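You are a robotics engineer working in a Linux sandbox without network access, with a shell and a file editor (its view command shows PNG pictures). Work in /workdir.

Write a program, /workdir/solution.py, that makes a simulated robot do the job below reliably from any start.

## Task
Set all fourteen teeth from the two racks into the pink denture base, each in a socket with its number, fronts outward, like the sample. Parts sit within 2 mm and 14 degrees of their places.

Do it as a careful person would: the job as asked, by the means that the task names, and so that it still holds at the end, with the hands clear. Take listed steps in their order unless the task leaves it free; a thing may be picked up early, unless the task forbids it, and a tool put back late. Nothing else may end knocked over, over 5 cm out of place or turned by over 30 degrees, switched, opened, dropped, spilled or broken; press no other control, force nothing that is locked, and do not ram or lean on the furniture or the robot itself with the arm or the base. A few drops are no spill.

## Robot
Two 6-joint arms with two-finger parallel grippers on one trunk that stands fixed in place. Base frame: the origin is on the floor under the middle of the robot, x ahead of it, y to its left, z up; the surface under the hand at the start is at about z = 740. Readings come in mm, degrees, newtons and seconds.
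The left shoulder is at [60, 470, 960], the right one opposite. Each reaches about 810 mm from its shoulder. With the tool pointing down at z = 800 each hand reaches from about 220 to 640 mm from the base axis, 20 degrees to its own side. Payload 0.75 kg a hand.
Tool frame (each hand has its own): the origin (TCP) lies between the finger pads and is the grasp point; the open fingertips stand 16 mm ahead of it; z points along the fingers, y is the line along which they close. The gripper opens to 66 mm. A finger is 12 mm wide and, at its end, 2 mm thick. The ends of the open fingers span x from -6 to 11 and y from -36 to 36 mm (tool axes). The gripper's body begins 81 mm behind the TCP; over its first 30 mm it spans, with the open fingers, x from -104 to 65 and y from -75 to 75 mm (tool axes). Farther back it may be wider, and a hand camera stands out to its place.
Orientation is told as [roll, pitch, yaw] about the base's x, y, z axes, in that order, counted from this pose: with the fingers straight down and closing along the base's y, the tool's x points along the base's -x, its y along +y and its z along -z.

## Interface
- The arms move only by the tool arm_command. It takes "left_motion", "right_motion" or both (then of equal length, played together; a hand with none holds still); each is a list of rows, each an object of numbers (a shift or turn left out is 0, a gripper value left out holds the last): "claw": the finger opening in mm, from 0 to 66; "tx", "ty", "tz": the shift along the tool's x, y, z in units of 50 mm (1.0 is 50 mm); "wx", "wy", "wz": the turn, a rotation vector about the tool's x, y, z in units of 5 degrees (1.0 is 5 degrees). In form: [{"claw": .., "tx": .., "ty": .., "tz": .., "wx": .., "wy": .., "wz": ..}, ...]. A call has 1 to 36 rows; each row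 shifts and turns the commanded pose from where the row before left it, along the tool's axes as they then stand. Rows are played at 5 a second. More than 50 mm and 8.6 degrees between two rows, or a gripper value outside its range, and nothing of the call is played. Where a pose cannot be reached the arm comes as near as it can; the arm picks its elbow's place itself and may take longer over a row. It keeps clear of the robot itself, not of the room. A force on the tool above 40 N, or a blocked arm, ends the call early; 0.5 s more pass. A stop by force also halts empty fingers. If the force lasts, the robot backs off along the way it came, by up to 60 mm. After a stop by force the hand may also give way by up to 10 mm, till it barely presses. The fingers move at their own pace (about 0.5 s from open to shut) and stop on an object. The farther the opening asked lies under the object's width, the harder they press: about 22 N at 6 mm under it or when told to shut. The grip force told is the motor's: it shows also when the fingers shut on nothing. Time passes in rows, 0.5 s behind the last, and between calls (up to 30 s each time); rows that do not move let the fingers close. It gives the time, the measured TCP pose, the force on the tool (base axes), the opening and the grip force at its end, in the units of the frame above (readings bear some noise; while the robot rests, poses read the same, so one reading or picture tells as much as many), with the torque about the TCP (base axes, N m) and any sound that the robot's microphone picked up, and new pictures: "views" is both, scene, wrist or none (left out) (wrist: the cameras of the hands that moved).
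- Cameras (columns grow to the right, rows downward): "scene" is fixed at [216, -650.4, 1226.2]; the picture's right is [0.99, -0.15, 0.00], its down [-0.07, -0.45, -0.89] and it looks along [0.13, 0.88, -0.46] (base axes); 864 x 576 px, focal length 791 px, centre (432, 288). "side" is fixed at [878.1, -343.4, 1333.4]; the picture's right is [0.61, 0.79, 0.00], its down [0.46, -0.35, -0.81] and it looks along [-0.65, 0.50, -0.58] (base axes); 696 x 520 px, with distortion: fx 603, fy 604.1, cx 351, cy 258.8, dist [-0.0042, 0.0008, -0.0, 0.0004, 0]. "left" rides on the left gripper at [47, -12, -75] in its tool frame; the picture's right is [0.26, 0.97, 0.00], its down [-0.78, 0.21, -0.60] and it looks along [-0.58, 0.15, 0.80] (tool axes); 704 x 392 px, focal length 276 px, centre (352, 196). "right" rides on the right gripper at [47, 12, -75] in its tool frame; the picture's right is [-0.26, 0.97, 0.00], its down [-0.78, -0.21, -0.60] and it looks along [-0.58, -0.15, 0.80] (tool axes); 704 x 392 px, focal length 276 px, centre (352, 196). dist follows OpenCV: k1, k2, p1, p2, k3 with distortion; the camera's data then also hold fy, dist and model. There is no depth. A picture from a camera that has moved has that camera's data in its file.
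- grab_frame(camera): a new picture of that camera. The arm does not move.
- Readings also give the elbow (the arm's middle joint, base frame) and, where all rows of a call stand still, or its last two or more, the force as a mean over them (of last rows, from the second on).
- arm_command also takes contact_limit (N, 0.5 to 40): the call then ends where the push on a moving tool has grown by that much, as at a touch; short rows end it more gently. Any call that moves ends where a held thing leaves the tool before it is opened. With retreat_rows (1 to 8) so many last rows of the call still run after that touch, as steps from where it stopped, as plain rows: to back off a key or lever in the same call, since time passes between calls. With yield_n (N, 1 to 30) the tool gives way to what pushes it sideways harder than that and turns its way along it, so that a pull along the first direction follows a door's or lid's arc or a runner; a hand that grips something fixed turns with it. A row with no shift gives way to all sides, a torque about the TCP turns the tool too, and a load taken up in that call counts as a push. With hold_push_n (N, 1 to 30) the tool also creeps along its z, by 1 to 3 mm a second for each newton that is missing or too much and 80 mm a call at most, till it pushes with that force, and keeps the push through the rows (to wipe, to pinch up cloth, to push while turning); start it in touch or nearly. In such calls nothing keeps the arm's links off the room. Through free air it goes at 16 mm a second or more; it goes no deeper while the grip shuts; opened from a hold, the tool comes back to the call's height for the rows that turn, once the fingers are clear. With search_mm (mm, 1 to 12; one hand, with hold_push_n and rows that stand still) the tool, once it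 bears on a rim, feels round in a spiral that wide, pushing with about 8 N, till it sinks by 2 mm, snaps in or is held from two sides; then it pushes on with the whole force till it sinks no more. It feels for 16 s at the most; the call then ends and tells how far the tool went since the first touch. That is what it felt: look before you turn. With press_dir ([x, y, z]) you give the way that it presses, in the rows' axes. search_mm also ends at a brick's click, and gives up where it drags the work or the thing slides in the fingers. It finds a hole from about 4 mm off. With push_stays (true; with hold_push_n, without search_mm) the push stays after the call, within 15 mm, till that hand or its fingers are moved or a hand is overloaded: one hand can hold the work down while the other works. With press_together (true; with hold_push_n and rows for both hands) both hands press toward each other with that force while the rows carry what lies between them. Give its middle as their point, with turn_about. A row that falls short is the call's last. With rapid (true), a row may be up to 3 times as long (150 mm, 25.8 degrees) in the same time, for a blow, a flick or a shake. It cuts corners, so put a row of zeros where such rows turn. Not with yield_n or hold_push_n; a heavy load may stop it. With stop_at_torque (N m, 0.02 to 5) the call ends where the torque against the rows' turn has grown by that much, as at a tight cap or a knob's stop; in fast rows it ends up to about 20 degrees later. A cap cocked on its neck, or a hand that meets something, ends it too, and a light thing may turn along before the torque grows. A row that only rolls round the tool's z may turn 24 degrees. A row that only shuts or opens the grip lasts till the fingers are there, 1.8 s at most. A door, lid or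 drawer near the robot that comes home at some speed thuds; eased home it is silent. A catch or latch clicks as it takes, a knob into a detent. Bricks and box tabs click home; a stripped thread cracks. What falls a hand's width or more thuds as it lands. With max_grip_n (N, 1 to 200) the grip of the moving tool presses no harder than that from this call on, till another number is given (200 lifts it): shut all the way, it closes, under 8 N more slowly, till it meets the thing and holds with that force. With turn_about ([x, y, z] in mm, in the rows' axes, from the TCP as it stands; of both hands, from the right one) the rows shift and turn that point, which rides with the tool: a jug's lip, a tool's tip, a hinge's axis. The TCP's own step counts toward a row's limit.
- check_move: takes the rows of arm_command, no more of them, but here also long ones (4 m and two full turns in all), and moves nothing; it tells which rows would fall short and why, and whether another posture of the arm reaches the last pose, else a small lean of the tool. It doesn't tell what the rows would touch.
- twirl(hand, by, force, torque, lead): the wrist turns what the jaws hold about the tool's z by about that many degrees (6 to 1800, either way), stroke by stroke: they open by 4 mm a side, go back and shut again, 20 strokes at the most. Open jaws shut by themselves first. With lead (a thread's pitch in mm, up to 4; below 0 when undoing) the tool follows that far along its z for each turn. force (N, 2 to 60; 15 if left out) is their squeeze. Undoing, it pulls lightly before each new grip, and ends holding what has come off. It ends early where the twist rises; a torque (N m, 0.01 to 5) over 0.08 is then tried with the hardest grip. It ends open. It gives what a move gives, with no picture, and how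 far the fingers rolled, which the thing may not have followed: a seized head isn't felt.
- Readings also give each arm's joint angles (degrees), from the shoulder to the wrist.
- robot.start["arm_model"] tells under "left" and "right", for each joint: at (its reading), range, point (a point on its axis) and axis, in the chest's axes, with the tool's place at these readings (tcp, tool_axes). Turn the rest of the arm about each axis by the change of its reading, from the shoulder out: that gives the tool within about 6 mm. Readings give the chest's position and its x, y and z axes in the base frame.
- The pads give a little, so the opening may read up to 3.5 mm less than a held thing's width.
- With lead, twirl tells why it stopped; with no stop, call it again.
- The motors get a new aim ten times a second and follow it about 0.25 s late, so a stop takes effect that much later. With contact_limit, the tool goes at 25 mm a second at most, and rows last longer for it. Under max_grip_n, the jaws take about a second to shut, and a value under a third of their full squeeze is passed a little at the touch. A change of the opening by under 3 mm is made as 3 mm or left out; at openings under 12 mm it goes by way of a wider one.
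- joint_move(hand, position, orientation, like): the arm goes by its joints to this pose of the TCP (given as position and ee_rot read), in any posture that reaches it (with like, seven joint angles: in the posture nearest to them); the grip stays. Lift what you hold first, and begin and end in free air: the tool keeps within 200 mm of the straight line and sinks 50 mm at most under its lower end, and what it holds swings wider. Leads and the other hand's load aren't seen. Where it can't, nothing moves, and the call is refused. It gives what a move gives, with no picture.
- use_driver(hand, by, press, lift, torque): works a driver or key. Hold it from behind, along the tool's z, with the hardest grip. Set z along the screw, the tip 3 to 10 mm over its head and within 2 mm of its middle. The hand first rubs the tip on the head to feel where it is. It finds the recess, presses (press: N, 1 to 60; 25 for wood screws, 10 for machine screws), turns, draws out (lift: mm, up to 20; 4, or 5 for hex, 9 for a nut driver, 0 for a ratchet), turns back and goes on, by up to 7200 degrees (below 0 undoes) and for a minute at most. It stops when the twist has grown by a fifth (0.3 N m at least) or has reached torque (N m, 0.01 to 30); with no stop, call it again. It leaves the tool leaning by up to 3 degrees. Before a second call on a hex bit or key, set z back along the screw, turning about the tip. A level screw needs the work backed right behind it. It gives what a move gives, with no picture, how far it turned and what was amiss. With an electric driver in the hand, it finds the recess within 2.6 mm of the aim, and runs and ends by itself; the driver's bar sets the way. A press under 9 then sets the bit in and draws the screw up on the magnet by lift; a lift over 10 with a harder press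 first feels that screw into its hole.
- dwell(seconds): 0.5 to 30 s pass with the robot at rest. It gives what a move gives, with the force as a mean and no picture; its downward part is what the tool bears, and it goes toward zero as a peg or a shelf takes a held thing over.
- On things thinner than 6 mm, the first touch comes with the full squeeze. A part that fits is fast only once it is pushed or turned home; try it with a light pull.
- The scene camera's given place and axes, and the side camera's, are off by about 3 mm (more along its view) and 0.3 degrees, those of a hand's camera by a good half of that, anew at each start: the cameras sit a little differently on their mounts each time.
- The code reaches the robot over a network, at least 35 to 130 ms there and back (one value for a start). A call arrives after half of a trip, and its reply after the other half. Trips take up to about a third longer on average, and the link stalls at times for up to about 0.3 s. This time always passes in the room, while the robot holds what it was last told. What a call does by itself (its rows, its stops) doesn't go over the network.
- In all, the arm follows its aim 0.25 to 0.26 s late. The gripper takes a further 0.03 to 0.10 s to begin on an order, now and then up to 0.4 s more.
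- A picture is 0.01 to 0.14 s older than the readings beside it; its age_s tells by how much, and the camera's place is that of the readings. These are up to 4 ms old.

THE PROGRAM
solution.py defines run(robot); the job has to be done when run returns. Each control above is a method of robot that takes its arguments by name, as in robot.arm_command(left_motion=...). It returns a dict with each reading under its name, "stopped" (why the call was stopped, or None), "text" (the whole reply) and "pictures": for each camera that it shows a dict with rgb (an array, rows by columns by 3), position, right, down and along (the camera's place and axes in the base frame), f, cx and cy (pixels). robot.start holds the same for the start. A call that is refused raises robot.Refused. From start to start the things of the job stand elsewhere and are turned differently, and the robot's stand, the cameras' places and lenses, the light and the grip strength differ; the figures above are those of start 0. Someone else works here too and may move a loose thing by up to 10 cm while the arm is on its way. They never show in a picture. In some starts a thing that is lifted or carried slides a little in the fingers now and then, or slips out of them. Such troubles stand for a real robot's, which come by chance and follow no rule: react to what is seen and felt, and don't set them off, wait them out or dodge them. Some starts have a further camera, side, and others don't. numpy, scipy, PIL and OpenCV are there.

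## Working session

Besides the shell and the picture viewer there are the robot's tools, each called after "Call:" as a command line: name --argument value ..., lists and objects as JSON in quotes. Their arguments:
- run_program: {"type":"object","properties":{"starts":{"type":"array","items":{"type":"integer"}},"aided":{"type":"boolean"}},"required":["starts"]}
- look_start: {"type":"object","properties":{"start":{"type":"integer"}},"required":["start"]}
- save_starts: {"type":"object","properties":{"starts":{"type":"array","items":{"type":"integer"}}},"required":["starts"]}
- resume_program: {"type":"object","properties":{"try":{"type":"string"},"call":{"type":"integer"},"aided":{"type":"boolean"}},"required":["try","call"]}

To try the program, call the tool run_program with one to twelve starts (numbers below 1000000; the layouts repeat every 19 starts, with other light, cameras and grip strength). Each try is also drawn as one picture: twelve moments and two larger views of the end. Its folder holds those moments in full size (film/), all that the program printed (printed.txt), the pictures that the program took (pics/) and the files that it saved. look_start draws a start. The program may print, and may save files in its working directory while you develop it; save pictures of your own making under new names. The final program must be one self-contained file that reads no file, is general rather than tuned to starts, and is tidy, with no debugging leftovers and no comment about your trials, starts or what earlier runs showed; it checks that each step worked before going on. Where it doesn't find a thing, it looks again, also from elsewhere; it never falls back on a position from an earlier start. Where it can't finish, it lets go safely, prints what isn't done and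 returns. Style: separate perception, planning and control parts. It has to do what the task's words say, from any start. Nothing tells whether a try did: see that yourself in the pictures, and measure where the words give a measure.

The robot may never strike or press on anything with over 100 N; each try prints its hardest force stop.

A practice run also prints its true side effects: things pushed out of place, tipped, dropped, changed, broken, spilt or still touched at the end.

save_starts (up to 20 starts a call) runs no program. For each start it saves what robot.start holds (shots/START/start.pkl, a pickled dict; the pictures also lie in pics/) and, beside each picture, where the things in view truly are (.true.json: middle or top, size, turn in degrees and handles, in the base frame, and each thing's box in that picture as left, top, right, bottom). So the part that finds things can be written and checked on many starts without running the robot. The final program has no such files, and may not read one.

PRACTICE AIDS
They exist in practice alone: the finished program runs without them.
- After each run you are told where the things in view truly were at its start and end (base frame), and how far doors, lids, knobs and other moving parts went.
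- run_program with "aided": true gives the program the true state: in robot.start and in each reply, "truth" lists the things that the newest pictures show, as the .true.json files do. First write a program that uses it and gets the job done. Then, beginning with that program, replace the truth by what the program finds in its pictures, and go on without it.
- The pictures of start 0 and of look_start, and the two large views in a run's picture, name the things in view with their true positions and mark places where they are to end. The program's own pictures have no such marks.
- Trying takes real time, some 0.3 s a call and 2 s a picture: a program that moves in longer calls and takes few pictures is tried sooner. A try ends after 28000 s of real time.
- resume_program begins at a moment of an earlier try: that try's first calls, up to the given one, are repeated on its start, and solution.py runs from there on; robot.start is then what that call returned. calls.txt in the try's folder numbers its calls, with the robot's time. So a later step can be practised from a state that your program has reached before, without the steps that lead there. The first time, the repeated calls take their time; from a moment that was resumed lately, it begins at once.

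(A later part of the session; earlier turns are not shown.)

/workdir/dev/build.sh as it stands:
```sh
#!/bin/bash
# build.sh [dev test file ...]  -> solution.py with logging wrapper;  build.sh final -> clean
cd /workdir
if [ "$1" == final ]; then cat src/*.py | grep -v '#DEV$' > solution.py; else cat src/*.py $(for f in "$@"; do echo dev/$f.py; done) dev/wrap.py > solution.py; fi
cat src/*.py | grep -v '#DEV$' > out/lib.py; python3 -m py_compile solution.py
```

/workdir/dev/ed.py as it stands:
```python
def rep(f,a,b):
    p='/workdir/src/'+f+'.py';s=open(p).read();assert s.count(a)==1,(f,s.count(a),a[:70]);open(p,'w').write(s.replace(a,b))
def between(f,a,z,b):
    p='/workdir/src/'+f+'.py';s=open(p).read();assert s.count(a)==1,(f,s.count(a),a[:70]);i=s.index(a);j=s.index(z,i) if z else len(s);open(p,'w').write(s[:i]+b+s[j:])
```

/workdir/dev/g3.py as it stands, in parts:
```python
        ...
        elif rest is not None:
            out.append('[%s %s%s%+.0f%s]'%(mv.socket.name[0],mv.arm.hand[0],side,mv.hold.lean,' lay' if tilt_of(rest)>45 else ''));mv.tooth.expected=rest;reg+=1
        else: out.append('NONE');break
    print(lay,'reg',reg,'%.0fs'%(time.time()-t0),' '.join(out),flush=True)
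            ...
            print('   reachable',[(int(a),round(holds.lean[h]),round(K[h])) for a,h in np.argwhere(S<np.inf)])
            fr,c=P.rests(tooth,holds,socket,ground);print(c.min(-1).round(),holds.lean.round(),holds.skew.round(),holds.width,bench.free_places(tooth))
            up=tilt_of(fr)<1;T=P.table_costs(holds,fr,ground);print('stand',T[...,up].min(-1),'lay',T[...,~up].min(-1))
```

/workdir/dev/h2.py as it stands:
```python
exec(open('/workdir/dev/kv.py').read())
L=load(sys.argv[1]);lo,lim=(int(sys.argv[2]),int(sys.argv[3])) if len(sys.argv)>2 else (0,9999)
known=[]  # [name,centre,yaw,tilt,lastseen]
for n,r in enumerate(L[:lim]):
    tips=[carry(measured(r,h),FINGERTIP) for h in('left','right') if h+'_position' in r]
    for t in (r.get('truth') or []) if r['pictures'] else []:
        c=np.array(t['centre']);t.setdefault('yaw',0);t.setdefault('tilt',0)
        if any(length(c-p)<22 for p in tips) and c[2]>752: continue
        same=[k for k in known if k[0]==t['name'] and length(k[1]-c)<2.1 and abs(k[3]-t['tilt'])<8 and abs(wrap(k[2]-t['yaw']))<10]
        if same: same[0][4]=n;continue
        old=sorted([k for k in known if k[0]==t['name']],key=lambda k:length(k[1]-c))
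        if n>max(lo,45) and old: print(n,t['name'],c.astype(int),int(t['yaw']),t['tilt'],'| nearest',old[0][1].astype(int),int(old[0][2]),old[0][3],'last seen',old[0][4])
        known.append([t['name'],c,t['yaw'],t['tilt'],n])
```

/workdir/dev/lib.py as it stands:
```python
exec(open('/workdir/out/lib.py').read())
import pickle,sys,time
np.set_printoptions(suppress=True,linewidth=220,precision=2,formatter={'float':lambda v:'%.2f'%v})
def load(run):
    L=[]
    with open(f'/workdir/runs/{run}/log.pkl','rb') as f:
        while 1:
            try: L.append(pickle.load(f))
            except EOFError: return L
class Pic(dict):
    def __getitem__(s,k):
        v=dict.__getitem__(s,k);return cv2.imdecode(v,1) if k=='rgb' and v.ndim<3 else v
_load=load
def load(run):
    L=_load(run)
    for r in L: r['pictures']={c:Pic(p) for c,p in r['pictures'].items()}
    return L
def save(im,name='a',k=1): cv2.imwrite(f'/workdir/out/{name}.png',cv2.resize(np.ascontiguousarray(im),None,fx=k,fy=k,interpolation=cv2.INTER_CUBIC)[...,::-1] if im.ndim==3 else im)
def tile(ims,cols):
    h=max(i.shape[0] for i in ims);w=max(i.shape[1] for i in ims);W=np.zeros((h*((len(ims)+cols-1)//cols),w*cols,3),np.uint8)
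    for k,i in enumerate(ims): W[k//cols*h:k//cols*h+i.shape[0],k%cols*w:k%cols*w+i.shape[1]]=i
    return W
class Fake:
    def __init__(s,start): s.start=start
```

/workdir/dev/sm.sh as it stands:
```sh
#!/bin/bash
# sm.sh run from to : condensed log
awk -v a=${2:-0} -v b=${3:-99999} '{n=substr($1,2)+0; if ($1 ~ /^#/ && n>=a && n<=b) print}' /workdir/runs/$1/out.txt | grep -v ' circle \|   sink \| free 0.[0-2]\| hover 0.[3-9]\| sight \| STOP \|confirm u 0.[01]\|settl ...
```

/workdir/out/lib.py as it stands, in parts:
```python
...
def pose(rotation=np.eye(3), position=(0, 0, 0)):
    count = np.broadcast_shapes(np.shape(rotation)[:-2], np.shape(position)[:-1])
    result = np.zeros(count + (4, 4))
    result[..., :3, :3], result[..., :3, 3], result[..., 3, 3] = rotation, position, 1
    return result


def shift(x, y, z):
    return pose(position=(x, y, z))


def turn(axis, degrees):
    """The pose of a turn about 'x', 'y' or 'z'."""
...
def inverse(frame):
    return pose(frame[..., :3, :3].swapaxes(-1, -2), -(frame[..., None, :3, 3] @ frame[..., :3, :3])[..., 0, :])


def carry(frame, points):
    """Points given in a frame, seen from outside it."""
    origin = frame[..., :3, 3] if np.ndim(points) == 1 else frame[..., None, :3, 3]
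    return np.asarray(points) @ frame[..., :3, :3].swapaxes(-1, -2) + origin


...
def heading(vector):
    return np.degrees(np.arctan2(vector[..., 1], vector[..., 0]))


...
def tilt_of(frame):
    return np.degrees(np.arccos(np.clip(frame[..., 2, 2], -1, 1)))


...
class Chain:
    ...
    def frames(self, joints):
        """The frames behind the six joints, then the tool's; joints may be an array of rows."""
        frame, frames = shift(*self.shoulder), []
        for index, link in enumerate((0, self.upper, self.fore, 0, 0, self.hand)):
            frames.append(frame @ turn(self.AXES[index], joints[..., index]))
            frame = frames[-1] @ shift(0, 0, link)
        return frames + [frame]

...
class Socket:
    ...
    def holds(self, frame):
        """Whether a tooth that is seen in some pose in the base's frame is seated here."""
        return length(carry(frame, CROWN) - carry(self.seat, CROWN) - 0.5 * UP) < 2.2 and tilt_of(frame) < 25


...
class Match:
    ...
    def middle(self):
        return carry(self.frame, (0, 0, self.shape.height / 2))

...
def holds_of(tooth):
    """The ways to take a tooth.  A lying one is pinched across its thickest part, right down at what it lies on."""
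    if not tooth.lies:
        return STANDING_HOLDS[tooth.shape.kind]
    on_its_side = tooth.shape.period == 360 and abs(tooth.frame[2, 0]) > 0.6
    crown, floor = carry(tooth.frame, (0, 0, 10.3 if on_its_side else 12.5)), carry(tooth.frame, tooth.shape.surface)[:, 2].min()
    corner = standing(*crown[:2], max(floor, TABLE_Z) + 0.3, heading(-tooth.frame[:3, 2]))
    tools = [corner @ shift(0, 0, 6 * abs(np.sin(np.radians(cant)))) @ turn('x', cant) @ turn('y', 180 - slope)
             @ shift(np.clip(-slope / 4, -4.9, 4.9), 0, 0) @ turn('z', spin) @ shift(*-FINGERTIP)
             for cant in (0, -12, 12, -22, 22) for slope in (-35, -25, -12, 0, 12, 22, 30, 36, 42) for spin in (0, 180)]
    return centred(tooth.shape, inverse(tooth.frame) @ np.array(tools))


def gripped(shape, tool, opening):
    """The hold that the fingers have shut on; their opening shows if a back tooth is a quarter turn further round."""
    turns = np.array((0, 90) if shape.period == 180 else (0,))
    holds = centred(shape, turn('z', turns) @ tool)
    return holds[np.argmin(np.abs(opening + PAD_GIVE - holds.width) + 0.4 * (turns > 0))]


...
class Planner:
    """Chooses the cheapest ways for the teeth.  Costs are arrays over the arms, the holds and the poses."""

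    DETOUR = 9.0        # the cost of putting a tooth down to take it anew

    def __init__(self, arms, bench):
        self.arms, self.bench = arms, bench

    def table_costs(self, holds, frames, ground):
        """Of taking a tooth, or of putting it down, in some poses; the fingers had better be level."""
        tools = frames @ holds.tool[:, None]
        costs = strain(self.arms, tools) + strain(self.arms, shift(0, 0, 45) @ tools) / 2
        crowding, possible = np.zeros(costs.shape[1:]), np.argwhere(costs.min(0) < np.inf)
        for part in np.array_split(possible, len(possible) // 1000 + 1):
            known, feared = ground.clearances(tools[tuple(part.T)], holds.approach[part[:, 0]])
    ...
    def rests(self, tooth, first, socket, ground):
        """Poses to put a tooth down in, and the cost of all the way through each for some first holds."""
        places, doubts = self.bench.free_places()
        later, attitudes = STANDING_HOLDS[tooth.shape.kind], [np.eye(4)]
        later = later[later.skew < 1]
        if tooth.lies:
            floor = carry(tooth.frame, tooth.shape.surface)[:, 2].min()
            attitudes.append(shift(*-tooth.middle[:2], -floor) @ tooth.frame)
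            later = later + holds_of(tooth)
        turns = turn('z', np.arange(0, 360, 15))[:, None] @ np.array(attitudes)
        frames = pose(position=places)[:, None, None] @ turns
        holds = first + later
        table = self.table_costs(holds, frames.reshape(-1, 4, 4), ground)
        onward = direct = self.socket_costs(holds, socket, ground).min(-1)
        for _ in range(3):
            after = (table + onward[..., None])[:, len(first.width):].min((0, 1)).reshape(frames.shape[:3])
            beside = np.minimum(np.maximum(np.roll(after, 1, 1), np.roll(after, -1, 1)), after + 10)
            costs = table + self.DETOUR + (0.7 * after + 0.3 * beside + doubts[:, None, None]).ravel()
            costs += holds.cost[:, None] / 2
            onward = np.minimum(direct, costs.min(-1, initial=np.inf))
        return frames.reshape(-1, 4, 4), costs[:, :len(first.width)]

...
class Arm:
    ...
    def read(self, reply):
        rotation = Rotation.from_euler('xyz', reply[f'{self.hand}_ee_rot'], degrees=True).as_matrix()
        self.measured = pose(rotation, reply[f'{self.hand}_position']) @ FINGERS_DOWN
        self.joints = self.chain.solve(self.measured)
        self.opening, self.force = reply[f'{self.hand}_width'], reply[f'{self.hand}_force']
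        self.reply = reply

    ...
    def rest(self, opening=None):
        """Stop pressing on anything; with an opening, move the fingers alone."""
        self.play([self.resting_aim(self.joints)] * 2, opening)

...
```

```bash
cd /workdir; export OMP_NUM_THREADS=1; sed -i 's/bench.free_places(tooth)/bench.free_places()/' dev/g3.py; python3 dev/g3.py [12] 1 | cut -c1-900; grep -n "tilt [789][0-9]" runs/013_start12/out.txt | head -8 | cut -c1-200; python3 -c "
import pickle
for t in pickle.load(open('out/lay.pkl','rb'))[12]: print(t['name'],t['centre'],t.get('yaw'),t.get('tilt'))"
```

```text
12 reg 0 21s 3L:rf~15+34/7 6R:rf~15+34/8 7R:rf+34/5 5R:rf+34/6 4R:rf~15+34/6 2R:rs+28/9 3R:rf+39/5 5L:ls+15/9 4L:rf+28/6 7L:ls+15/9 6L:rf~15+34/5 1R:lf+28/6 2L:rf+34/5 STUCK [('central incisor', array([534.00, 225.00, 743.00]))]
central incisor [534.18 224.50 743.47] 1 left base gap 211 [534, 841] take [0.00 inf] put [inf inf]
   reachable [(0, -120, 0), (0, -108, 0), (0, -96, 0), (0, -86, 0), (0, -120, -1), (0, -108, 0), (0, 108, 0), (0, -96, -1), (0, 96, -1), (0, -86, 0), (0, 86, 0), (0, -78, 0), (0, 78, 0), (0, -120, -1), (0, -108, 0), (0, 108, 0), (0, -96, -1), (0, 96, -1), (0, -86, 0), (0, 86, 0), (0, -78, 0), (0, -119, -1), (0, 119, -1), (0, -107, -1), (0, 107, -1), (0, -95, -1), (0, 95, -1), (0, -85, -1), (0, 85, -1), (0, -77, -1), (0, 77, -1), (0, -71, -1), (0, 71, -1), (0, -119, -1), (0, 119, -1), (0, -107, -1), (0, 107, -1), (0, -95, -1), (0, 95, -1), (0, -85, -1), (0, 85, -1), (0, -77, -1), (0, 77, -1), (0, -71, -1), (0, 71, -1)]
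[[inf inf inf inf inf inf inf inf inf inf inf inf inf inf inf inf inf inf inf inf inf inf inf inf inf inf inf inf inf inf inf inf inf inf inf inf inf inf inf inf inf inf inf inf inf inf inf inf inf inf inf inf inf inf
  inf inf inf inf inf inf inf inf inf inf inf inf inf inf inf inf inf inf inf inf inf inf inf inf inf inf inf inf inf inf inf inf inf inf inf inf]
 [inf inf inf inf inf inf inf inf inf inf inf inf inf inf inf inf inf inf inf inf inf inf inf inf inf inf inf inf inf inf inf inf inf inf inf inf inf inf inf inf inf inf inf inf inf inf inf inf inf inf inf inf inf inf
  inf inf inf inf inf inf inf inf inf inf inf inf inf inf inf inf inf inf inf inf inf inf inf inf inf inf inf inf inf inf inf inf inf inf inf inf]] [-143.00 143.00 -133.00 133.00 -120.00 120.00 -108.00 108.00 -96.00 96.00 -86.00 86.00 -78.00 78.00 -72.00 72.00 -66.00 66.00 -143.00 143.00 -133.00 133.00 -120.00 120.00 -108.00 108.00 -96.00 96.00 -86.00 86.00 -78.00
 78.00 -72.00 72.00 -66.00 66.00 -143.00 143.00 -133.00 133.00 -120.00 120.00 -108.00 108.00 -96.00 96.00 -86.00 86.00 -78.00 78.00 -72.00 72.00 -66.00 66.00 -142.00 142.00 -132.00 132.00 -119.00 119.00 -107.00 107.00
 -95.00 95.00 -85.00 85.00 -77.00 77.00 -71.00 71.00 -65.00 65.00 -142.00 142.00 -132.00 132.00 -119.00 119.00 -107.00 107.00 -95.00 95.00 -85.00 85.00 -77.00 77.00 -71.00 71.00 -65.00 65.00] [0.00 0.00 0.00 0.00 0.00 0.00 0.00 0.00 0.00 0.00 0.00 0.00 0.00 0.00 0.00 0.00 0.00 0.00 11.00 11.00 11.00 11.00 11.00 11.00 11.00 11.00 11.00 11.00 11.00 11.00 11.00 11.00 11.00 11.00 11.00 11.00 11.00 11.00 11.00
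 11.00 11.00 11.00 11.00 11.00 11.00 11.00 11.00 11.00 11.00 11.00 11.00 11.00 11.00 11.00 21.00 21.00 21.00 21.00 21.00 21.00 21.00 21.00 21.00 21.00 21.00 21.00 21.00 21.00 21.00 21.00 21.00 21.00 21.00 21.00 21.00
 21.00 21.00 21.00 21.00 21.00 21.00 21.00 21.00 21.00 21.00 21.00 21.00 21.00 21.00 21.00] [7.09 7.09 7.09 7.09 7.09 7.09 7.09 7.09 7.09 7.09 7.09 7.09 7.09 7.09 7.09 7.09 7.09 7.09 7.05 7.05 7.03 7.03 7.03 7.03 7.03 7.03 7.03 7.03 7.03 7.03 7.03 7.03 7.10 7.10 7.10 7.10 7.01 7.01 7.01 7.01 7.01 7.01 7.01
 7.01 7.07 7.07 7.06 7.06 7.10 7.10 7.10 7.10 7.03 7.03 7.16 7.16 7.16 7.16 6.94 6.94 7.04 7.04 7.21 7.21 7.10 7.10 6.76 6.76 6.86 6.86 6.02 6.02 7.14 7.14 7.14 7.14 7.14 7.14 7.14 7.14 7.14 7.14 7.11 7.11 7.11 7.11
 6.73 6.73 6.52 6.52] (array([[560.00, -246.00, 740.00],
       [504.00, -232.00, 740.00],
       [458.00, -212.00, 740.00],
       [582.00, -200.00, 740.00],
       [378.00, 190.00, 740.00],
       [396.00, 284.00, 740.00],
       [532.00, -190.00, 740.00],
       [430.00, -168.00, 740.00],
       [606.00, -154.00, 740.00],
       [402.00, 234.00, 740.00],
       [372.00, 140.00, 740.00],
       [486.00, -170.00, 740.00],
       [426.00, 174.00, 740.00],
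       [404.00, -124.00, 740.00]]), array([0.00, 0.00, 0.00, 0.00, 0.00, 0.00, 0.00, 0.00, 0.00, 0.00, 0.00, 0.00, 0.00, 0.00]))
stand [[inf inf inf inf inf inf inf inf inf inf inf inf inf inf inf inf inf inf inf inf inf inf inf inf inf inf inf inf inf inf inf inf inf inf inf inf inf inf inf inf inf inf inf inf inf inf inf inf inf inf inf inf inf inf
  inf inf inf inf inf inf inf inf inf inf inf inf inf inf inf inf inf inf inf inf inf inf inf inf inf inf inf inf inf inf inf inf inf inf inf inf]
 [inf inf inf inf inf inf inf inf inf inf inf inf inf inf inf inf inf inf inf inf inf inf inf inf inf inf inf inf inf inf inf inf inf inf inf inf inf inf inf inf inf inf inf inf inf inf inf inf inf inf inf inf inf inf
  inf inf inf inf inf inf inf inf inf inf inf inf inf inf inf inf inf inf inf inf inf inf inf inf inf inf inf inf inf inf inf inf inf inf inf inf]] lay [[0.00 0.00 0.00 0.00 0.00 0.00 0.00 0.00 0.00 0.00 0.00 0.00 0.00 0.00 0.00 0.00 0.00 0.00 4.16 4.16 4.16 4.16 4.16 4.16 4.16 4.16 4.16 4.16 4.16 4.16 4.16 4.16 4.16 4.16 4.16 4.84 4.16 4.16 4.16 4.16 4.16 4.16 4.16
  4.16 4.16 4.16 4.16 4.16 4.16 4.16 4.16 4.16 4.16 4.84 7.81 7.53 7.74 7.53 9.13 9.02 7.49 7.49 9.54 9.64 7.76 7.95 7.76 8.01 7.96 8.25 7.96 9.97 7.77 7.49 7.70 7.49 9.51 9.41 7.49 7.49 9.41 9.51 7.77 7.95 7.77 8.01
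  8.05 8.34 8.05 10.04]
 [0.00 0.00 0.00 0.00 0.00 0.00 0.00 0.00 0.00 0.00 0.00 0.00 0.00 0.00 0.00 0.00 0.00 0.00 4.16 4.16 4.16 4.16 4.16 4.16 4.16 4.16 4.16 4.16 4.16 4.16 4.16 4.16 4.16 4.16 4.16 4.84 4.16 4.16 4.16 4.16 4.16 4.16 4.16
  4.16 4.16 4.16 4.16 4.16 4.16 4.16 4.16 4.16 4.16 4.84 7.81 7.53 7.74 7.53 9.13 9.02 7.49 7.49 9.54 9.64 7.76 7.95 7.76 8.01 7.96 8.25 7.96 9.97 7.77 7.49 7.70 7.49 9.51 9.41 7.49 7.49 9.41 9.51 7.77 7.95 7.77 8.01
  8.05 8.34 8.05 10.04]]
48:#115 t433 examined canine [430.7 -90.6 743.2] yaw -167 tilt 82 3 u 0.17 lead 1.27 dz -8.1 | TRUE canine d[-1.7 3.6 -0.2] yaw -154 tilt 83
55:#127 t466 in hand u 0.07 [-0.4 0.5 -0.0 2.2 -1.1 2.9] tip [-0.5 -0.0 -0.3] w 4.8 tilt 82 | TRUE canine d[-3.0 4.6 0.2] yaw -158 tilt 83
56:#127 t466 put down [457.3 103.7 742.3] yaw 149 tilt 82
61:#132 t475 down [455.1 109.0 738.9] tilt 81.5
62:#137 t485 examined canine [459.6 116.7 743.5] yaw 159 tilt 81 3 u 0.14 lead 1.13 dz -7.7 | TRUE canine d[-3.6 2.3 -0.5] yaw 160 tilt 81
63:#138 t497 examined canine [459.6 116.6 743.7] yaw 152 tilt 81 4 u 0.16 lead 1.43 dz -7.6 | TRUE canine d[-3.6 2.4 -0.7] yaw 160 tilt 81
89:#173 t580 in hand u 0.04 [-0.1 0.2 -0.1 0.8 1.0 2.5] tip [0.1 0.0 -0.0] w 4.8 tilt 79 | TRUE canine d[-2.7 3.3 -1.0] yaw 159 tilt 81
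278:#502 t1158 examined central incisor [422.9 -158.9 742.7] yaw -113 tilt 86 3 u 0.18 lead 1.04 dz -8.1 | TRUE lateral d[-0.9 4.9 -0.7] yaw -157 tilt 84
pink denture base [511.0, 15.0, 772.0] -53.0 0
central incisor [537.0, 223.0, 743.0] -118.0 108
lateral incisor [370.0, 118.0, 748.0] -27.0 0
canine [399.0, -33.0, 749.0] 118.0 0
premolar [606.0, -30.0, 748.0] 27.0 0
premolar [396.0, 284.0, 748.0] 82.0 0
molar [378.0, 195.0, 748.0] 71.0 0
molar [402.0, 21.0, 748.0] -30.0 0
central incisor [602.0, 105.0, 749.0] -25.0 0
lateral incisor [606.0, -152.0, 748.0] -170.0 0
canine [473.0, -157.0, 749.0] 68.0 0
premolar [374.0, -77.0, 748.0] 21.0 0
premolar [560.0, -246.0, 748.0] -42.0 0
molar [461.0, -221.0, 748.0] 19.0 0
molar [575.0, -119.0, 748.0] 84.0 0
tooth rack [520.0, -150.0, 746.0] -90.0 0
```

```bash
cd /workdir; export OMP_NUM_THREADS=1; python3 - <<'E'
exec(open('/workdir/dev/ed.py').read())
rep('k_plan','''        if tooth.lies:
            floor = carry(tooth.frame, tooth.shape.surface)[:, 2].min()
            attitudes.append(shift(*-tooth.middle[:2], -floor) @ tooth.frame)
            later = later + holds_of(tooth)
''','''        if tooth.lies:
            attitudes += [tipped(tooth, tilt_of(tooth.frame), 0), tipped(tooth, self.HEADSTAND, 2)][:1 + (tilt_of(tooth.frame) > 95)]
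            later = later + holds_of(tooth)
''')
rep('k_plan','''.min((0, 1)).reshape(frames.shape[:3])
''','''.min((0, 1)).reshape(frames.shape[:3])
            after[..., 2:] = 2 * self.DETOUR
''')
rep('k_plan','''        """Poses to put a tooth down in, and the cost of all the way through each for some first holds."""
''','''        """Poses to put a tooth down in, and the cost of all the way through each for some first holds.

        An incisor that lies with its root up cannot be stood up at once, but it can be let fall over onto its front.
        """
''')
rep('k_plan','''to take it anew

''','''to take it anew
    HEADSTAND = 200.0   # the tilt from which a tooth on its cutting edge falls onto its front

''')
rep('k_plan','def gripped(','''def tipped(tooth, tilt, clearance):
    """A pose over the origin of a lying tooth that is tipped further the way it lies, to some tilt."""
    frame = turn('y', tilt - tilt_of(tooth.frame)) @ turn('z', -heading(tooth.frame[:3, 2])) @ shift(*-tooth.middle) @ tooth.frame
    return shift(0, 0, clearance - carry(frame, tooth.shape.surface)[:, 2].min()) @ frame


def gripped(''')
rep('k_plan','for slope in (-35, -25, -12, 0, 12, 22, 30, 36, 42)','for slope in (-42, -35, -25, -12, 0, 12, 22, 30, 36, 42)')
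p='/workdir/dev/g3.py';s=open(p).read()
s=s.replace("mv.tooth.expected=rest;reg+=1","mv.tooth.expected=rest;reg+=1\n            if tilt_of(rest)>140: out.append('TUMBLE');f=turn('z',heading(rest[:3,2]));f=f@turn('y',-tilt_of(rest)+82)@inverse(f)@pose(rest[:3,:3]);f[:3,3]=rest[:3,3];f[2,3]+=740-carry(f,mv.tooth.shape.surface)[:,2].min();mv.tooth.expected=f")
open(p,'w').write(s)
E
dev/build.sh; python3 dev/g3.py [12] | cut -c1-900
```

```text
12 reg 2 18s 3L:rf~15+34/7 6R:rf~15+34/8 7R:rf+34/5 5R:rf+34/6 4R:rf~15+34/6 2R:rs+28/9 [1 ls-86 lay] [1 ls-150 lay] TUMBLE 3R:rf+39/5 1L:rs+40/6 2L:rf+34/4 1R:lf+22/5 5L:ls+15/9 4L:rf+28/6 7L:ls+15/9 6L:rf~15+34/5
```

Call:
run_program --starts '[3,9,10,12,8,13]' --aided true

```text
start 3: the program ran to its end; ended at 1285 s after 664 calls; force stops 0; side effects: none; picture: runs/015_start3/film.png
truly, at the start (base frame, mm): pink denture base middle [540.0, 349.0, 772.0], turned -10.0 degrees; central incisor middle [566.0, 49.0, 749.0], turned -85.0 degrees; lateral incisor middle [490.0, -71.0, 748.0], turned -172.0 degrees; canine middle [520.0, -66.0, 749.0], turned 108.0 degrees; premolar middle [379.0, -40.0, 748.0], turned 43.0 degrees; premolar middle [451.0, -15.0, 748.0], turned -19.0 degrees; molar middle [576.0, 233.0, 748.0], turned -116.0 degrees; molar middle [458.0, 263.0, 748.0], turned -158.0 degrees; central incisor middle [414.0, 122.0, 749.0], turned -140.0 degrees; lateral incisor middle [484.0, -135.0, 748.0], turned 163.0 degrees; canine middle [383.0, -251.0, 749.0], turned 12.0 degrees; premolar middle [594.0, 29.0, 748.0], turned -110.0 degrees; premolar middle [619.0, 59.0, 748.0], turned -24.0 degrees; molar middle [437.0, -41.0, 748.0], turned -15.0 degrees; molar middle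 [536.0, -130.0, 744.0], turned -179.0 degrees; tooth rack middle [562.0, -163.0, 746.0], turned -96.0 degrees
truly, at the end (base frame, mm): pink denture base middle [540.0, 349.0, 772.0], turned -10.0 degrees; central incisor middle [532.0, 327.0, 806.0], turned -22.0 degrees; lateral incisor middle [525.0, 331.0, 805.0], turned -43.0 degrees; canine middle [520.0, 337.0, 806.0], turned -62.0 degrees; premolar middle [559.0, 337.0, 805.0], turned 53.0 degrees; premolar middle [563.0, 343.0, 805.0], turned -119.0 degrees; molar middle [570.0, 360.0, 805.0], turned -104.0 degrees; molar middle [517.0, 370.0, 805.0], turned 84.0 degrees; central incisor middle [540.0, 325.0, 806.0], turned 1.0 degrees; lateral incisor middle [548.0, 327.0, 805.0], turned 22.0 degrees; canine middle [554.0, 331.0, 806.0], turned 40.0 degrees; premolar middle [515.0, 343.0, 807.0], turned -72.0 degrees; premolar middle [516.0, 351.0, 805.0], turned -82.0 degrees; molar middle [516.0, 360.0, 805.0], turned 90.0 degrees; molar middle [567.0, 351.0, 805.0], turned 69.0 degrees; sample denture middle [508.0, -325.0, 760.0], turned -90.0 degrees
truly, parts that move: dial turns from 0 (shut) to 355 (open) degrees: 0 at the start, 0 to 0 on the way, 0 at the end; kitchen scale tare button slides from 0 (shut) to 2 (open) mm: -0 at the start, -0 to -0 on the way, -0 at the end
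#660 t1277 inspected | TRUE central d[-2.5 5.1 0.9] yaw 1 tilt 0
All fourteen teeth are set.
wall 1593 cpu 182 mem 318

start 9: the program ran to its end; ended at 1318 s after 645 calls; force stops 0; side effects: none; picture: runs/015_start9/film.png
truly, at the start (base frame, mm): pink denture base middle [521.0, 32.0, 772.0], turned -176.0 degrees; central incisor middle [521.0, -89.0, 749.0], turned -68.0 degrees; canine middle [402.0, 98.0, 749.0], turned -140.0 degrees; premolar middle [344.0, 150.0, 748.0], turned 146.0 degrees; premolar middle [559.0, 356.0, 748.0], turned -22.0 degrees; molar middle [441.0, 41.0, 748.0], turned 31.0 degrees; molar middle [439.0, 233.0, 744.0], turned -147.0 degrees; central incisor middle [424.0, -120.0, 749.0], turned -142.0 degrees; lateral incisor middle [376.0, 72.0, 748.0], turned 33.0 degrees; canine middle [543.0, -295.0, 749.0], turned -64.0 degrees; premolar middle [396.0, -88.0, 748.0], turned 149.0 degrees; premolar middle [511.0, -130.0, 748.0], turned 177.0 degrees; molar middle [535.0, -204.0, 748.0], turned 179.0 degrees; molar middle [359.0, 7.0, 748.0], turned 77.0 degrees; tooth rack middle [470.0, -150.0, 746.0], turned -90.0 degrees; sample denture middle [458.0, -325.0, 760.0], turned -90.0 degrees
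truly, at the end (base frame, mm): pink denture base middle [521.0, 32.0, 772.0], turned -176.0 degrees; central incisor middle [515.0, 55.0, 806.0], turned -165.0 degrees; lateral incisor middle [531.0, 54.0, 805.0], turned 150.0 degrees; canine middle [537.0, 49.0, 806.0], turned 133.0 degrees; premolar middle [541.0, 43.0, 805.0], turned -60.0 degrees; premolar middle [497.0, 33.0, 805.0], turned 75.0 degrees; molar middle [495.0, 24.0, 805.0], turned 83.0 degrees; molar middle [549.0, 18.0, 805.0], turned -82.0 degrees; central incisor middle [524.0, 56.0, 806.0], turned 172.0 degrees; lateral incisor middle [508.0, 52.0, 805.0], turned -144.0 degrees; canine middle [503.0, 47.0, 806.0], turned -125.0 degrees; premolar middle [500.0, 40.0, 805.0], turned 67.0 degrees; premolar middle [544.0, 36.0, 805.0], turned 113.0 degrees; molar middle [495.0, 14.0, 805.0], turned -90.0 degrees; molar middle [547.0, 28.0, 805.0], turned 104.0 degrees; sample denture middle [458.0, -325.0, 760.0], turned -90.0 degrees
truly, parts that move: dial turns from 0 (shut) to 355 (open) degrees: 0 at the start, 0 to 0 on the way, 0 at the end; kitchen scale tare button slides from 0 (shut) to 2 (open) mm: -0 at the start, -0 to -0 on the way, -0 at the end; top blue cabinet drawer slides from 0 (shut) to 315 (open) mm: 0 at the start, 0 to 0 on the way, 0 at the end
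#641 t1310 inspected | TRUE molar d[4.4 -1.3 -0.1] yaw 83 tilt 0
All fourteen teeth are set.
wall 1727 cpu 222 mem 329

start 10: the program ran to its end; ended at 1190 s after 647 calls; force stops 0; side effects: none; picture: runs/015_start10/film.png
truly, at the start (base frame, mm): pink denture base middle [397.0, 33.0, 772.0], turned -67.0 degrees; central incisor middle [493.0, 95.0, 749.0], turned 113.0 degrees; lateral incisor middle [515.0, 194.0, 748.0], turned 153.0 degrees; canine middle [359.0, 194.0, 749.0], turned 2.0 degrees; premolar middle [520.0, 75.0, 748.0], turned -157.0 degrees; premolar middle [553.0, 173.0, 748.0], turned 24.0 degrees; molar middle [532.0, 250.0, 748.0], turned 127.0 degrees; molar middle [565.0, 132.0, 748.0], turned -168.0 degrees; central incisor middle [525.0, 155.0, 749.0], turned -33.0 degrees; lateral incisor middle [541.0, -115.0, 748.0], turned 12.0 degrees; canine middle [383.0, -106.0, 749.0], turned 87.0 degrees; premolar middle [557.0, 19.0, 748.0], turned 36.0 degrees; premolar middle [485.0, -33.0, 748.0], turned 40.0 degrees; molar middle [559.0, -39.0, 748.0], turned 75.0 degrees; molar middle [408.0, -164.0, 748.0], turned -7.0 degrees; tooth rack middle [470.0, -150.0, 746.0], turned -90.0 degrees
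truly, at the end (base frame, mm): pink denture base middle [397.0, 33.0, 772.0], turned -68.0 degrees; central incisor middle [374.0, 28.0, 806.0], turned -80.0 degrees; lateral incisor middle [374.0, 36.0, 805.0], turned -101.0 degrees; canine middle [376.0, 43.0, 806.0], turned -119.0 degrees; premolar middle [386.0, 54.0, 805.0], turned -139.0 degrees; premolar middle [381.0, 49.0, 805.0], turned 49.0 degrees; molar middle [402.0, 64.0, 805.0], turned -153.0 degrees; molar middle [393.0, 59.0, 805.0], turned -147.0 degrees; central incisor middle [377.0, 20.0, 806.0], turned -57.0 degrees; lateral incisor middle [382.0, 15.0, 805.0], turned -35.0 degrees; canine middle [389.0, 11.0, 806.0], turned -17.0 degrees; premolar middle [396.0, 10.0, 805.0], turned -4.0 degrees; premolar middle [404.0, 10.0, 805.0], turned 3.0 degrees; molar middle [422.0, 14.0, 805.0], turned 18.0 degrees; molar middle [412.0, 11.0, 805.0], turned 11.0 degrees; sample denture middle [458.0, -325.0, 760.0], turned -90.0 degrees
truly, parts that move: dial turns from 0 (shut) to 355 (open) degrees: 0 at the start, 0 to 0 on the way, 0 at the end; kitchen scale tare button slides from 0 (shut) to 2 (open) mm: -0 at the start, -0 to -0 on the way, -0 at the end
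#643 t1182 inspected | TRUE molar d[0.3 1.7 -0.1] yaw -147 tilt 0
All fourteen teeth are set.
wall 1493 cpu 145 mem 292

start 12: the program ran to its end; ended at 2286 s after 847 calls; force stops 0; side effects: none; picture: runs/015_start12/film.png
truly, at the start (base frame, mm): pink denture base middle [511.0, 15.0, 772.0], turned -53.0 degrees; central incisor middle [537.0, 223.0, 743.0], turned -118.0 degrees; lateral incisor middle [370.0, 118.0, 748.0], turned -27.0 degrees; canine middle [399.0, -33.0, 749.0], turned 118.0 degrees; premolar middle [606.0, -30.0, 748.0], turned 27.0 degrees; premolar middle [396.0, 284.0, 748.0], turned 82.0 degrees; molar middle [378.0, 195.0, 748.0], turned 71.0 degrees; molar middle [402.0, 21.0, 748.0], turned -30.0 degrees; central incisor middle [602.0, 105.0, 749.0], turned -25.0 degrees; lateral incisor middle [606.0, -152.0, 748.0], turned -170.0 degrees; canine middle [473.0, -157.0, 749.0], turned 68.0 degrees; premolar middle [374.0, -77.0, 748.0], turned 21.0 degrees; premolar middle [560.0, -246.0, 748.0], turned -42.0 degrees; molar middle [461.0, -221.0, 748.0], turned 19.0 degrees; molar middle [575.0, -119.0, 748.0], turned 84.0 degrees; tooth rack middle [520.0, -150.0, 746.0], turned -90.0 degrees
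truly, at the end (base frame, mm): pink denture base middle [507.0, 9.0, 772.0], turned -54.0 degrees; central incisor middle [492.0, 556.0, 743.0], turned 76.0 degrees; canine middle [484.0, 14.0, 806.0], turned -105.0 degrees; premolar middle [519.0, -11.0, 805.0], turned 18.0 degrees; premolar middle [492.0, 27.0, 805.0], turned -125.0 degrees; molar middle [536.0, -3.0, 805.0], turned -148.0 degrees; molar middle [504.0, 41.0, 805.0], turned 40.0 degrees; central incisor middle [490.0, -8.0, 806.0], turned -42.0 degrees; canine middle [505.0, -14.0, 806.0], turned -2.0 degrees; premolar middle [487.0, 21.0, 805.0], turned -117.0 degrees; premolar middle [512.0, -13.0, 805.0], turned 10.0 degrees; molar middle [528.0, -8.0, 805.0], turned -155.0 degrees; molar middle [497.0, 34.0, 805.0], turned 47.0 degrees; sample denture middle [508.0, -325.0, 760.0], turned -90.0 degrees; plaster spatula middle [651.0, -522.0, 745.0], turned -70.0 degrees; tooth rack middle [577.0, 209.0, 746.0], turned -75.0 degrees
truly, parts that move: dial turns from 0 (shut) to 355 (open) degrees: 0 at the start, 0 to 0 on the way, 0 at the end; kitchen scale tare button slides from 0 (shut) to 2 (open) mm: -0 at the start, -0 to -0 on the way, -0 at the end
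#843 t2253 examined central incisor [561.8 240.3 750.2] yaw 94 tilt 80 6 u 0.43 lead 1.08 dz 2.4 | TRUE molar d[-57.8 -199.3 54.8] yaw 40 tilt 0
Not done: no tooth is seen to be set in socket 1 left.
wall 2905 cpu 696 mem 361

start 8: the program ran to its end; ended at 976 s after 514 calls; force stops 0; side effects: none; picture: runs/015_start8/film.png
truly, at the start (base frame, mm): pink denture base middle [471.0, 20.0, 772.0], turned 177.0 degrees; central incisor middle [303.0, 146.0, 749.0], turned -75.0 degrees; lateral incisor middle [459.0, 261.0, 748.0], turned -104.0 degrees; canine middle [304.0, -137.0, 749.0], turned -166.0 degrees; premolar middle [291.0, 10.0, 748.0], turned 138.0 degrees; premolar middle [348.0, 151.0, 748.0], turned 69.0 degrees; molar middle [407.0, 101.0, 748.0], turned 161.0 degrees; molar middle [342.0, -10.0, 748.0], turned -6.0 degrees; central incisor middle [461.0, -183.0, 749.0], turned 21.0 degrees; lateral incisor middle [519.0, 141.0, 748.0], turned 138.0 degrees; canine middle [486.0, -204.0, 749.0], turned -89.0 degrees; premolar middle [351.0, 43.0, 748.0], turned -64.0 degrees; premolar middle [309.0, -45.0, 748.0], turned 135.0 degrees; molar middle [343.0, -43.0, 748.0], turned 74.0 degrees; molar middle [380.0, 68.0, 748.0], turned 74.0 degrees; tooth rack middle [420.0, 190.0, 746.0], turned -90.0 degrees
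truly, at the end (base frame, mm): pink denture base middle [471.0, 20.0, 772.0], turned 177.0 degrees; central incisor middle [468.0, 44.0, 806.0], turned -171.0 degrees; lateral incisor middle [483.0, 40.0, 805.0], turned 144.0 degrees; canine middle [489.0, 34.0, 806.0], turned 125.0 degrees; premolar middle [447.0, 24.0, 805.0], turned 68.0 degrees; premolar middle [494.0, 21.0, 805.0], turned -74.0 degrees; molar middle [497.0, 2.0, 805.0], turned -89.0 degrees; molar middle [445.0, 15.0, 805.0], turned -103.0 degrees; central incisor middle [476.0, 43.0, 806.0], turned 165.0 degrees; lateral incisor middle [460.0, 41.0, 805.0], turned -151.0 degrees; canine middle [454.0, 36.0, 806.0], turned -132.0 degrees; premolar middle [492.0, 28.0, 805.0], turned -66.0 degrees; premolar middle [450.0, 30.0, 805.0], turned 60.0 degrees; molar middle [443.0, 5.0, 805.0], turned 82.0 degrees; molar middle [496.0, 12.0, 805.0], turned 97.0 degrees; sample denture middle [408.0, -325.0, 760.0], turned -90.0 degrees
truly, parts that move: dial turns from 0 (shut) to 355 (open) degrees: 0 at the start, 0 to 0 on the way, 0 at the end; curing time dial turns from 0 (shut) to 270 (open) degrees: 0 at the start, 0 to 0 on the way, 0 at the end; kitchen scale tare button slides from 0 (shut) to 2 (open) mm: -0 at the start, -0 to -0 on the way, -0 at the end
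#510 t968 inspected | TRUE molar d[-2.1 -2.8 -0.1] yaw -103 tilt 0
All fourteen teeth are set.
wall 1279 cpu 139 mem 297

start 13: the program ran to its end; ended at 1382 s after 726 calls; force stops 0; side effects: none; picture: runs/015_start13/film.png
truly, at the start (base frame, mm): pink denture base middle [439.0, 86.0, 772.0], turned -85.0 degrees; central incisor middle [447.0, -3.0, 749.0], turned 88.0 degrees; lateral incisor middle [519.0, 13.0, 748.0], turned 141.0 degrees; canine middle [367.0, 352.0, 749.0], turned 78.0 degrees; premolar middle [356.0, 226.0, 748.0], turned 103.0 degrees; premolar middle [347.0, 96.0, 748.0], turned -180.0 degrees; molar middle [303.0, 44.0, 748.0], turned -153.0 degrees; molar middle [340.0, 165.0, 748.0], turned 77.0 degrees; central incisor middle [318.0, 87.0, 749.0], turned 74.0 degrees; lateral incisor middle [341.0, -14.0, 748.0], turned -127.0 degrees; canine middle [344.0, -166.0, 749.0], turned 53.0 degrees; premolar middle [311.0, 152.0, 748.0], turned -16.0 degrees; premolar middle [360.0, -104.0, 748.0], turned -43.0 degrees; molar middle [377.0, -56.0, 748.0], turned 143.0 degrees; molar middle [496.0, -103.0, 748.0], turned 61.0 degrees; tooth rack middle [420.0, 240.0, 746.0], turned -90.0 degrees
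truly, at the end (base frame, mm): pink denture base middle [438.0, 86.0, 772.0], turned -85.0 degrees; central incisor middle [415.0, 80.0, 806.0], turned -73.0 degrees; lateral incisor middle [417.0, 96.0, 805.0], turned -118.0 degrees; canine middle [422.0, 102.0, 806.0], turned -137.0 degrees; premolar middle [431.0, 65.0, 805.0], turned 158.0 degrees; premolar middle [428.0, 107.0, 805.0], turned -151.0 degrees; molar middle [452.0, 115.0, 805.0], turned 9.0 degrees; molar middle [457.0, 60.0, 805.0], turned 0.0 degrees; central incisor middle [415.0, 89.0, 806.0], turned -97.0 degrees; lateral incisor middle [419.0, 73.0, 805.0], turned -53.0 degrees; canine middle [424.0, 68.0, 806.0], turned -34.0 degrees; premolar middle [434.0, 110.0, 805.0], turned 24.0 degrees; premolar middle [438.0, 63.0, 805.0], turned -14.0 degrees; molar middle [442.0, 113.0, 805.0], turned -165.0 degrees; molar middle [447.0, 61.0, 805.0], turned 174.0 degrees; sample denture middle [408.0, -275.0, 760.0], turned -90.0 degrees
truly, parts that move: dial turns from 0 (shut) to 355 (open) degrees: 0 at the start, 0 to 0 on the way, 0 at the end; kitchen scale tare button slides from 0 (shut) to 2 (open) mm: -0 at the start, -0 to -0 on the way, -0 at the end
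#722 t1375 inspected | TRUE molar d[4.8 -1.3 -0.1] yaw 0 tilt 0
All fourteen teeth are set.
wall 1733 cpu 204 mem 321
```

```bash
cd /workdir; export OMP_NUM_THREADS=1; cp -r src out/src_015; W=170 dev/sm.sh 015_start12 40 99999 | grep -v 'seats\|letting\|inspected' | grep -n 'central\|TROUBLE\|put down\|down \[' | head -60; python3 dev/h2.py 015_start12 0 9999 | grep 'central\|base'
```

```text
15:#83 examined central [606.2 102.5 749.1] yaw -24 tilt 0 3 u 0.12 lead 1.53 dz -1.1 | central d[-4.2 2.5 -0.1] yaw -25 tilt 0
16:#86 examined central [542.5 220.9 742.4] yaw -114 tilt 105 3 u 0.15 lead 1.43 dz -6.4 | central d[-5.5 2.1 0.6] yaw -118 tilt 108
22:#95 put down [410.0 -36.0 740.0] yaw 165 tilt 0
23:#100 down [410.0 -35.9 739.9] tilt 0.6
31:#132 ----- central [542.5 220.9 742.4] for 1 left left lean -104 skew 15  w 7.2
34:#140 TROUBLE the fingers did not close properly on the central
35:#144 search [544.4 217.4 742.7] ['central']
36:#153 STRAY central [540.8 31.6 788.6] yaw 56 tilt 81 u 0.24 lead 1.04 | lateral d[-39.8 -38.6 16.4] yaw -20 tilt 0
43:#190 search [513.5 11.1 804.5] ['central']
44:#200 examined central [569.8 201.6 750.2] yaw -151 tilt 0 3 u 0.51 lead 1.02 dz 3.6 | central d[32.2 -96.6 -1.2] yaw -25 tilt 0
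45:#205 STRAY central [531.2 44.8 789.9] yaw -132 tilt 75 u 0.29 lead 1.01 | premola d[-8.2 -50.8 15.1] yaw 19 tilt 0
51:#220 put down [410.0 -138.0 740.0] yaw -45 tilt 0
52:#225 down [404.7 -140.3 740.2] tilt 0.9
111:#510 ----- central [605.4 102.0 748.4] for 1 right left lean 28 skew 0 rolling w 5.5
114:#521 in hand u 0.13 [0.1 0.3 -0.3 -0.2 0.4 -0.9] tip [0.3 0.2 -0.2] w 4.8 tilt 1 | central d[-4.3 3.4 0.1] yaw -25 tilt 1
115:#522 in hand u 0.05 [0.1 -0.1 -0.2 -0.1 0.9 -0.3] tip [0.3 -0.1 -0.2] w 4.8 tilt 15 | central d[-3.2 3.1 -0.2] yaw -41 tilt 13
125:#579 search None ['central']
128:#607 search None ['central']
133:#639 examined central [617.9 -441.8 755.9] yaw 110 tilt 81 3 u 0.43 lead 1.03 dz 5.5 | premola d[-105.9 428.8 49.1] yaw 10 tilt 0
134:#640 examined central [618.2 -442.5 755.3] yaw 108 tilt 81 4 u 0.42 lead 1.04 dz 5.4 | premola d[-106.2 429.5 49.7] yaw 10 tilt 0
135:#641 examined central [617.6 -442.2 755.3] yaw 108 tilt 83 5 u 0.44 lead 1.06 dz 5.2 | premola d[-105.6 429.2 49.7] yaw 10 tilt 0
136:#642 examined central [617.9 -442.9 754.3] yaw 109 tilt 83 6 u 0.46 lead 1.09 dz 4.4 | premola d[-105.9 429.9 50.7] yaw 10 tilt 0
139:#664 examined central [580.0 162.1 750.0] yaw -97 tilt 117 2 u 0.57 lead 1.29 dz 1.1 | molar d[-76.0 -121.1 55.0] yaw 40 tilt 0
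140:#669 examined central [576.8 182.2 749.8] yaw 97 tilt 77 3 u 0.49 lead 1.07 dz 2.4 | molar d[-72.8 -141.2 55.2] yaw 40 tilt 0
141:#670 examined central [573.4 181.7 751.3] yaw -155 tilt 82 4 u 0.58 lead 1.02 dz 2.6 | molar d[-69.4 -140.7 53.7] yaw 40 tilt 0
142:#670 search None ['central']
149:#716 examined central [644.0 -488.9 742.8] yaw 116 tilt 87 3 u 0.49 lead 1.01 dz -4.5 | premola d[-132.0 475.9 62.2] yaw 10 tilt 0
150:#717 examined central [643.0 -487.7 743.0] yaw 104 tilt 85 4 u 0.45 lead 1.03 dz -3.9 | premola d[-131.0 474.7 62.0] yaw 10 tilt 0
151:#722 examined central [618.2 -441.7 755.6] yaw 114 tilt 80 3 u 0.40 lead 1.07 dz 5.3 | premola d[-106.2 428.7 49.4] yaw 10 tilt 0
152:#723 examined central [617.8 -441.8 755.4] yaw 119 tilt 84 4 u 0.43 lead 1.09 dz 4.7 | premola d[-105.8 428.8 49.6] yaw 10 tilt 0
153:#726 examined central [618.1 -444.8 752.6] yaw 108 tilt 82 3 u 0.44 lead 1.07 dz 1.2 | premola d[-106.1 431.8 52.4] yaw 10 tilt 0
154:#727 examined central [618.2 -444.5 753.5] yaw 112 tilt 83 4 u 0.44 lead 1.07 dz 1.5 | premola d[-106.2 431.5 51.5] yaw 10 tilt 0
155:#728 examined central [618.8 -445.3 752.7] yaw 115 tilt 80 5 u 0.41 lead 1.05 dz 1.8 | premola d[-106.8 432.3 52.3] yaw 10 tilt 0
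156:#729 examined central [619.1 -445.6 752.3] yaw 114 tilt 82 6 u 0.44 lead 1.05 dz 1.6 | premola d[-107.1 432.6 52.7] yaw 10 tilt 0
165:#752 search None ['central']
171:#776 examined central [509.2 -153.5 750.3] yaw -1 tilt 0 3 u 0.57 lead 1.06 dz 2.9 | canine d[-4.2 139.5 55.7] yaw -2 tilt 0
173:#782 examined central [512.5 -193.9 751.5] yaw -86 tilt 78 3 u 0.55 lead 1.03 dz 3.0 | canine d[-7.5 179.9 54.5] yaw -2 tilt 0
181:#821 examined central [579.6 164.1 751.7] yaw -163 tilt 119 2 u 0.65 lead 1.08 dz 2.0 | molar d[-75.6 -123.1 53.3] yaw 40 tilt 0
182:#826 examined central [576.7 182.4 750.0] yaw 96 tilt 79 3 u 0.48 lead 1.05 dz 2.5 | molar d[-72.7 -141.4 55.0] yaw 40 tilt 0
183:#827 examined central [573.4 181.5 751.8] yaw -160 tilt 84 4 u 0.54 lead 1.03 dz 2.4 | molar d[-69.4 -140.5 53.2] yaw 40 tilt 0
184:#831 examined central [569.3 201.7 750.2] yaw 161 tilt 0 3 u 0.51 lead 1.03 dz 2.7 | molar d[-65.3 -160.7 54.8] yaw 40 tilt 0
185:#835 examined central [561.9 222.1 753.2] yaw 90 tilt 92 3 u 0.53 lead 1.02 dz 3.3 | molar d[-57.9 -181.1 51.8] yaw 40 tilt 0
186:#838 examined central [561.5 241.5 750.5] yaw 107 tilt 82 3 u 0.44 lead 1.00 dz 2.4 | molar d[-57.5 -200.5 54.5] yaw 40 tilt 0
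188:#842 examined central [561.8 240.6 750.4] yaw 94 tilt 80 5 u 0.44 lead 1.08 dz 2.4 | molar d[-57.8 -199.6 54.6] yaw 40 tilt 0
189:#843 examined central [561.8 240.3 750.2] yaw 94 tilt 80 6 u 0.43 lead 1.08 dz 2.4 | molar d[-57.8 -199.3 54.8] yaw 40 tilt 0
145 central incisor [492 556 743] 76 113 | nearest [537 223 743] -118 108 last seen 139
260 pink denture base [507   9 772] -54 0 | nearest [511  15 772] -53 0 last seen 257
530 central incisor [490  -8 809] -44 2 | nearest [602 105 749] -25 0 last seen 519
533 central incisor [490  -8 806] -42 0 | nearest [490  -8 809] -44 2 last seen 530
```

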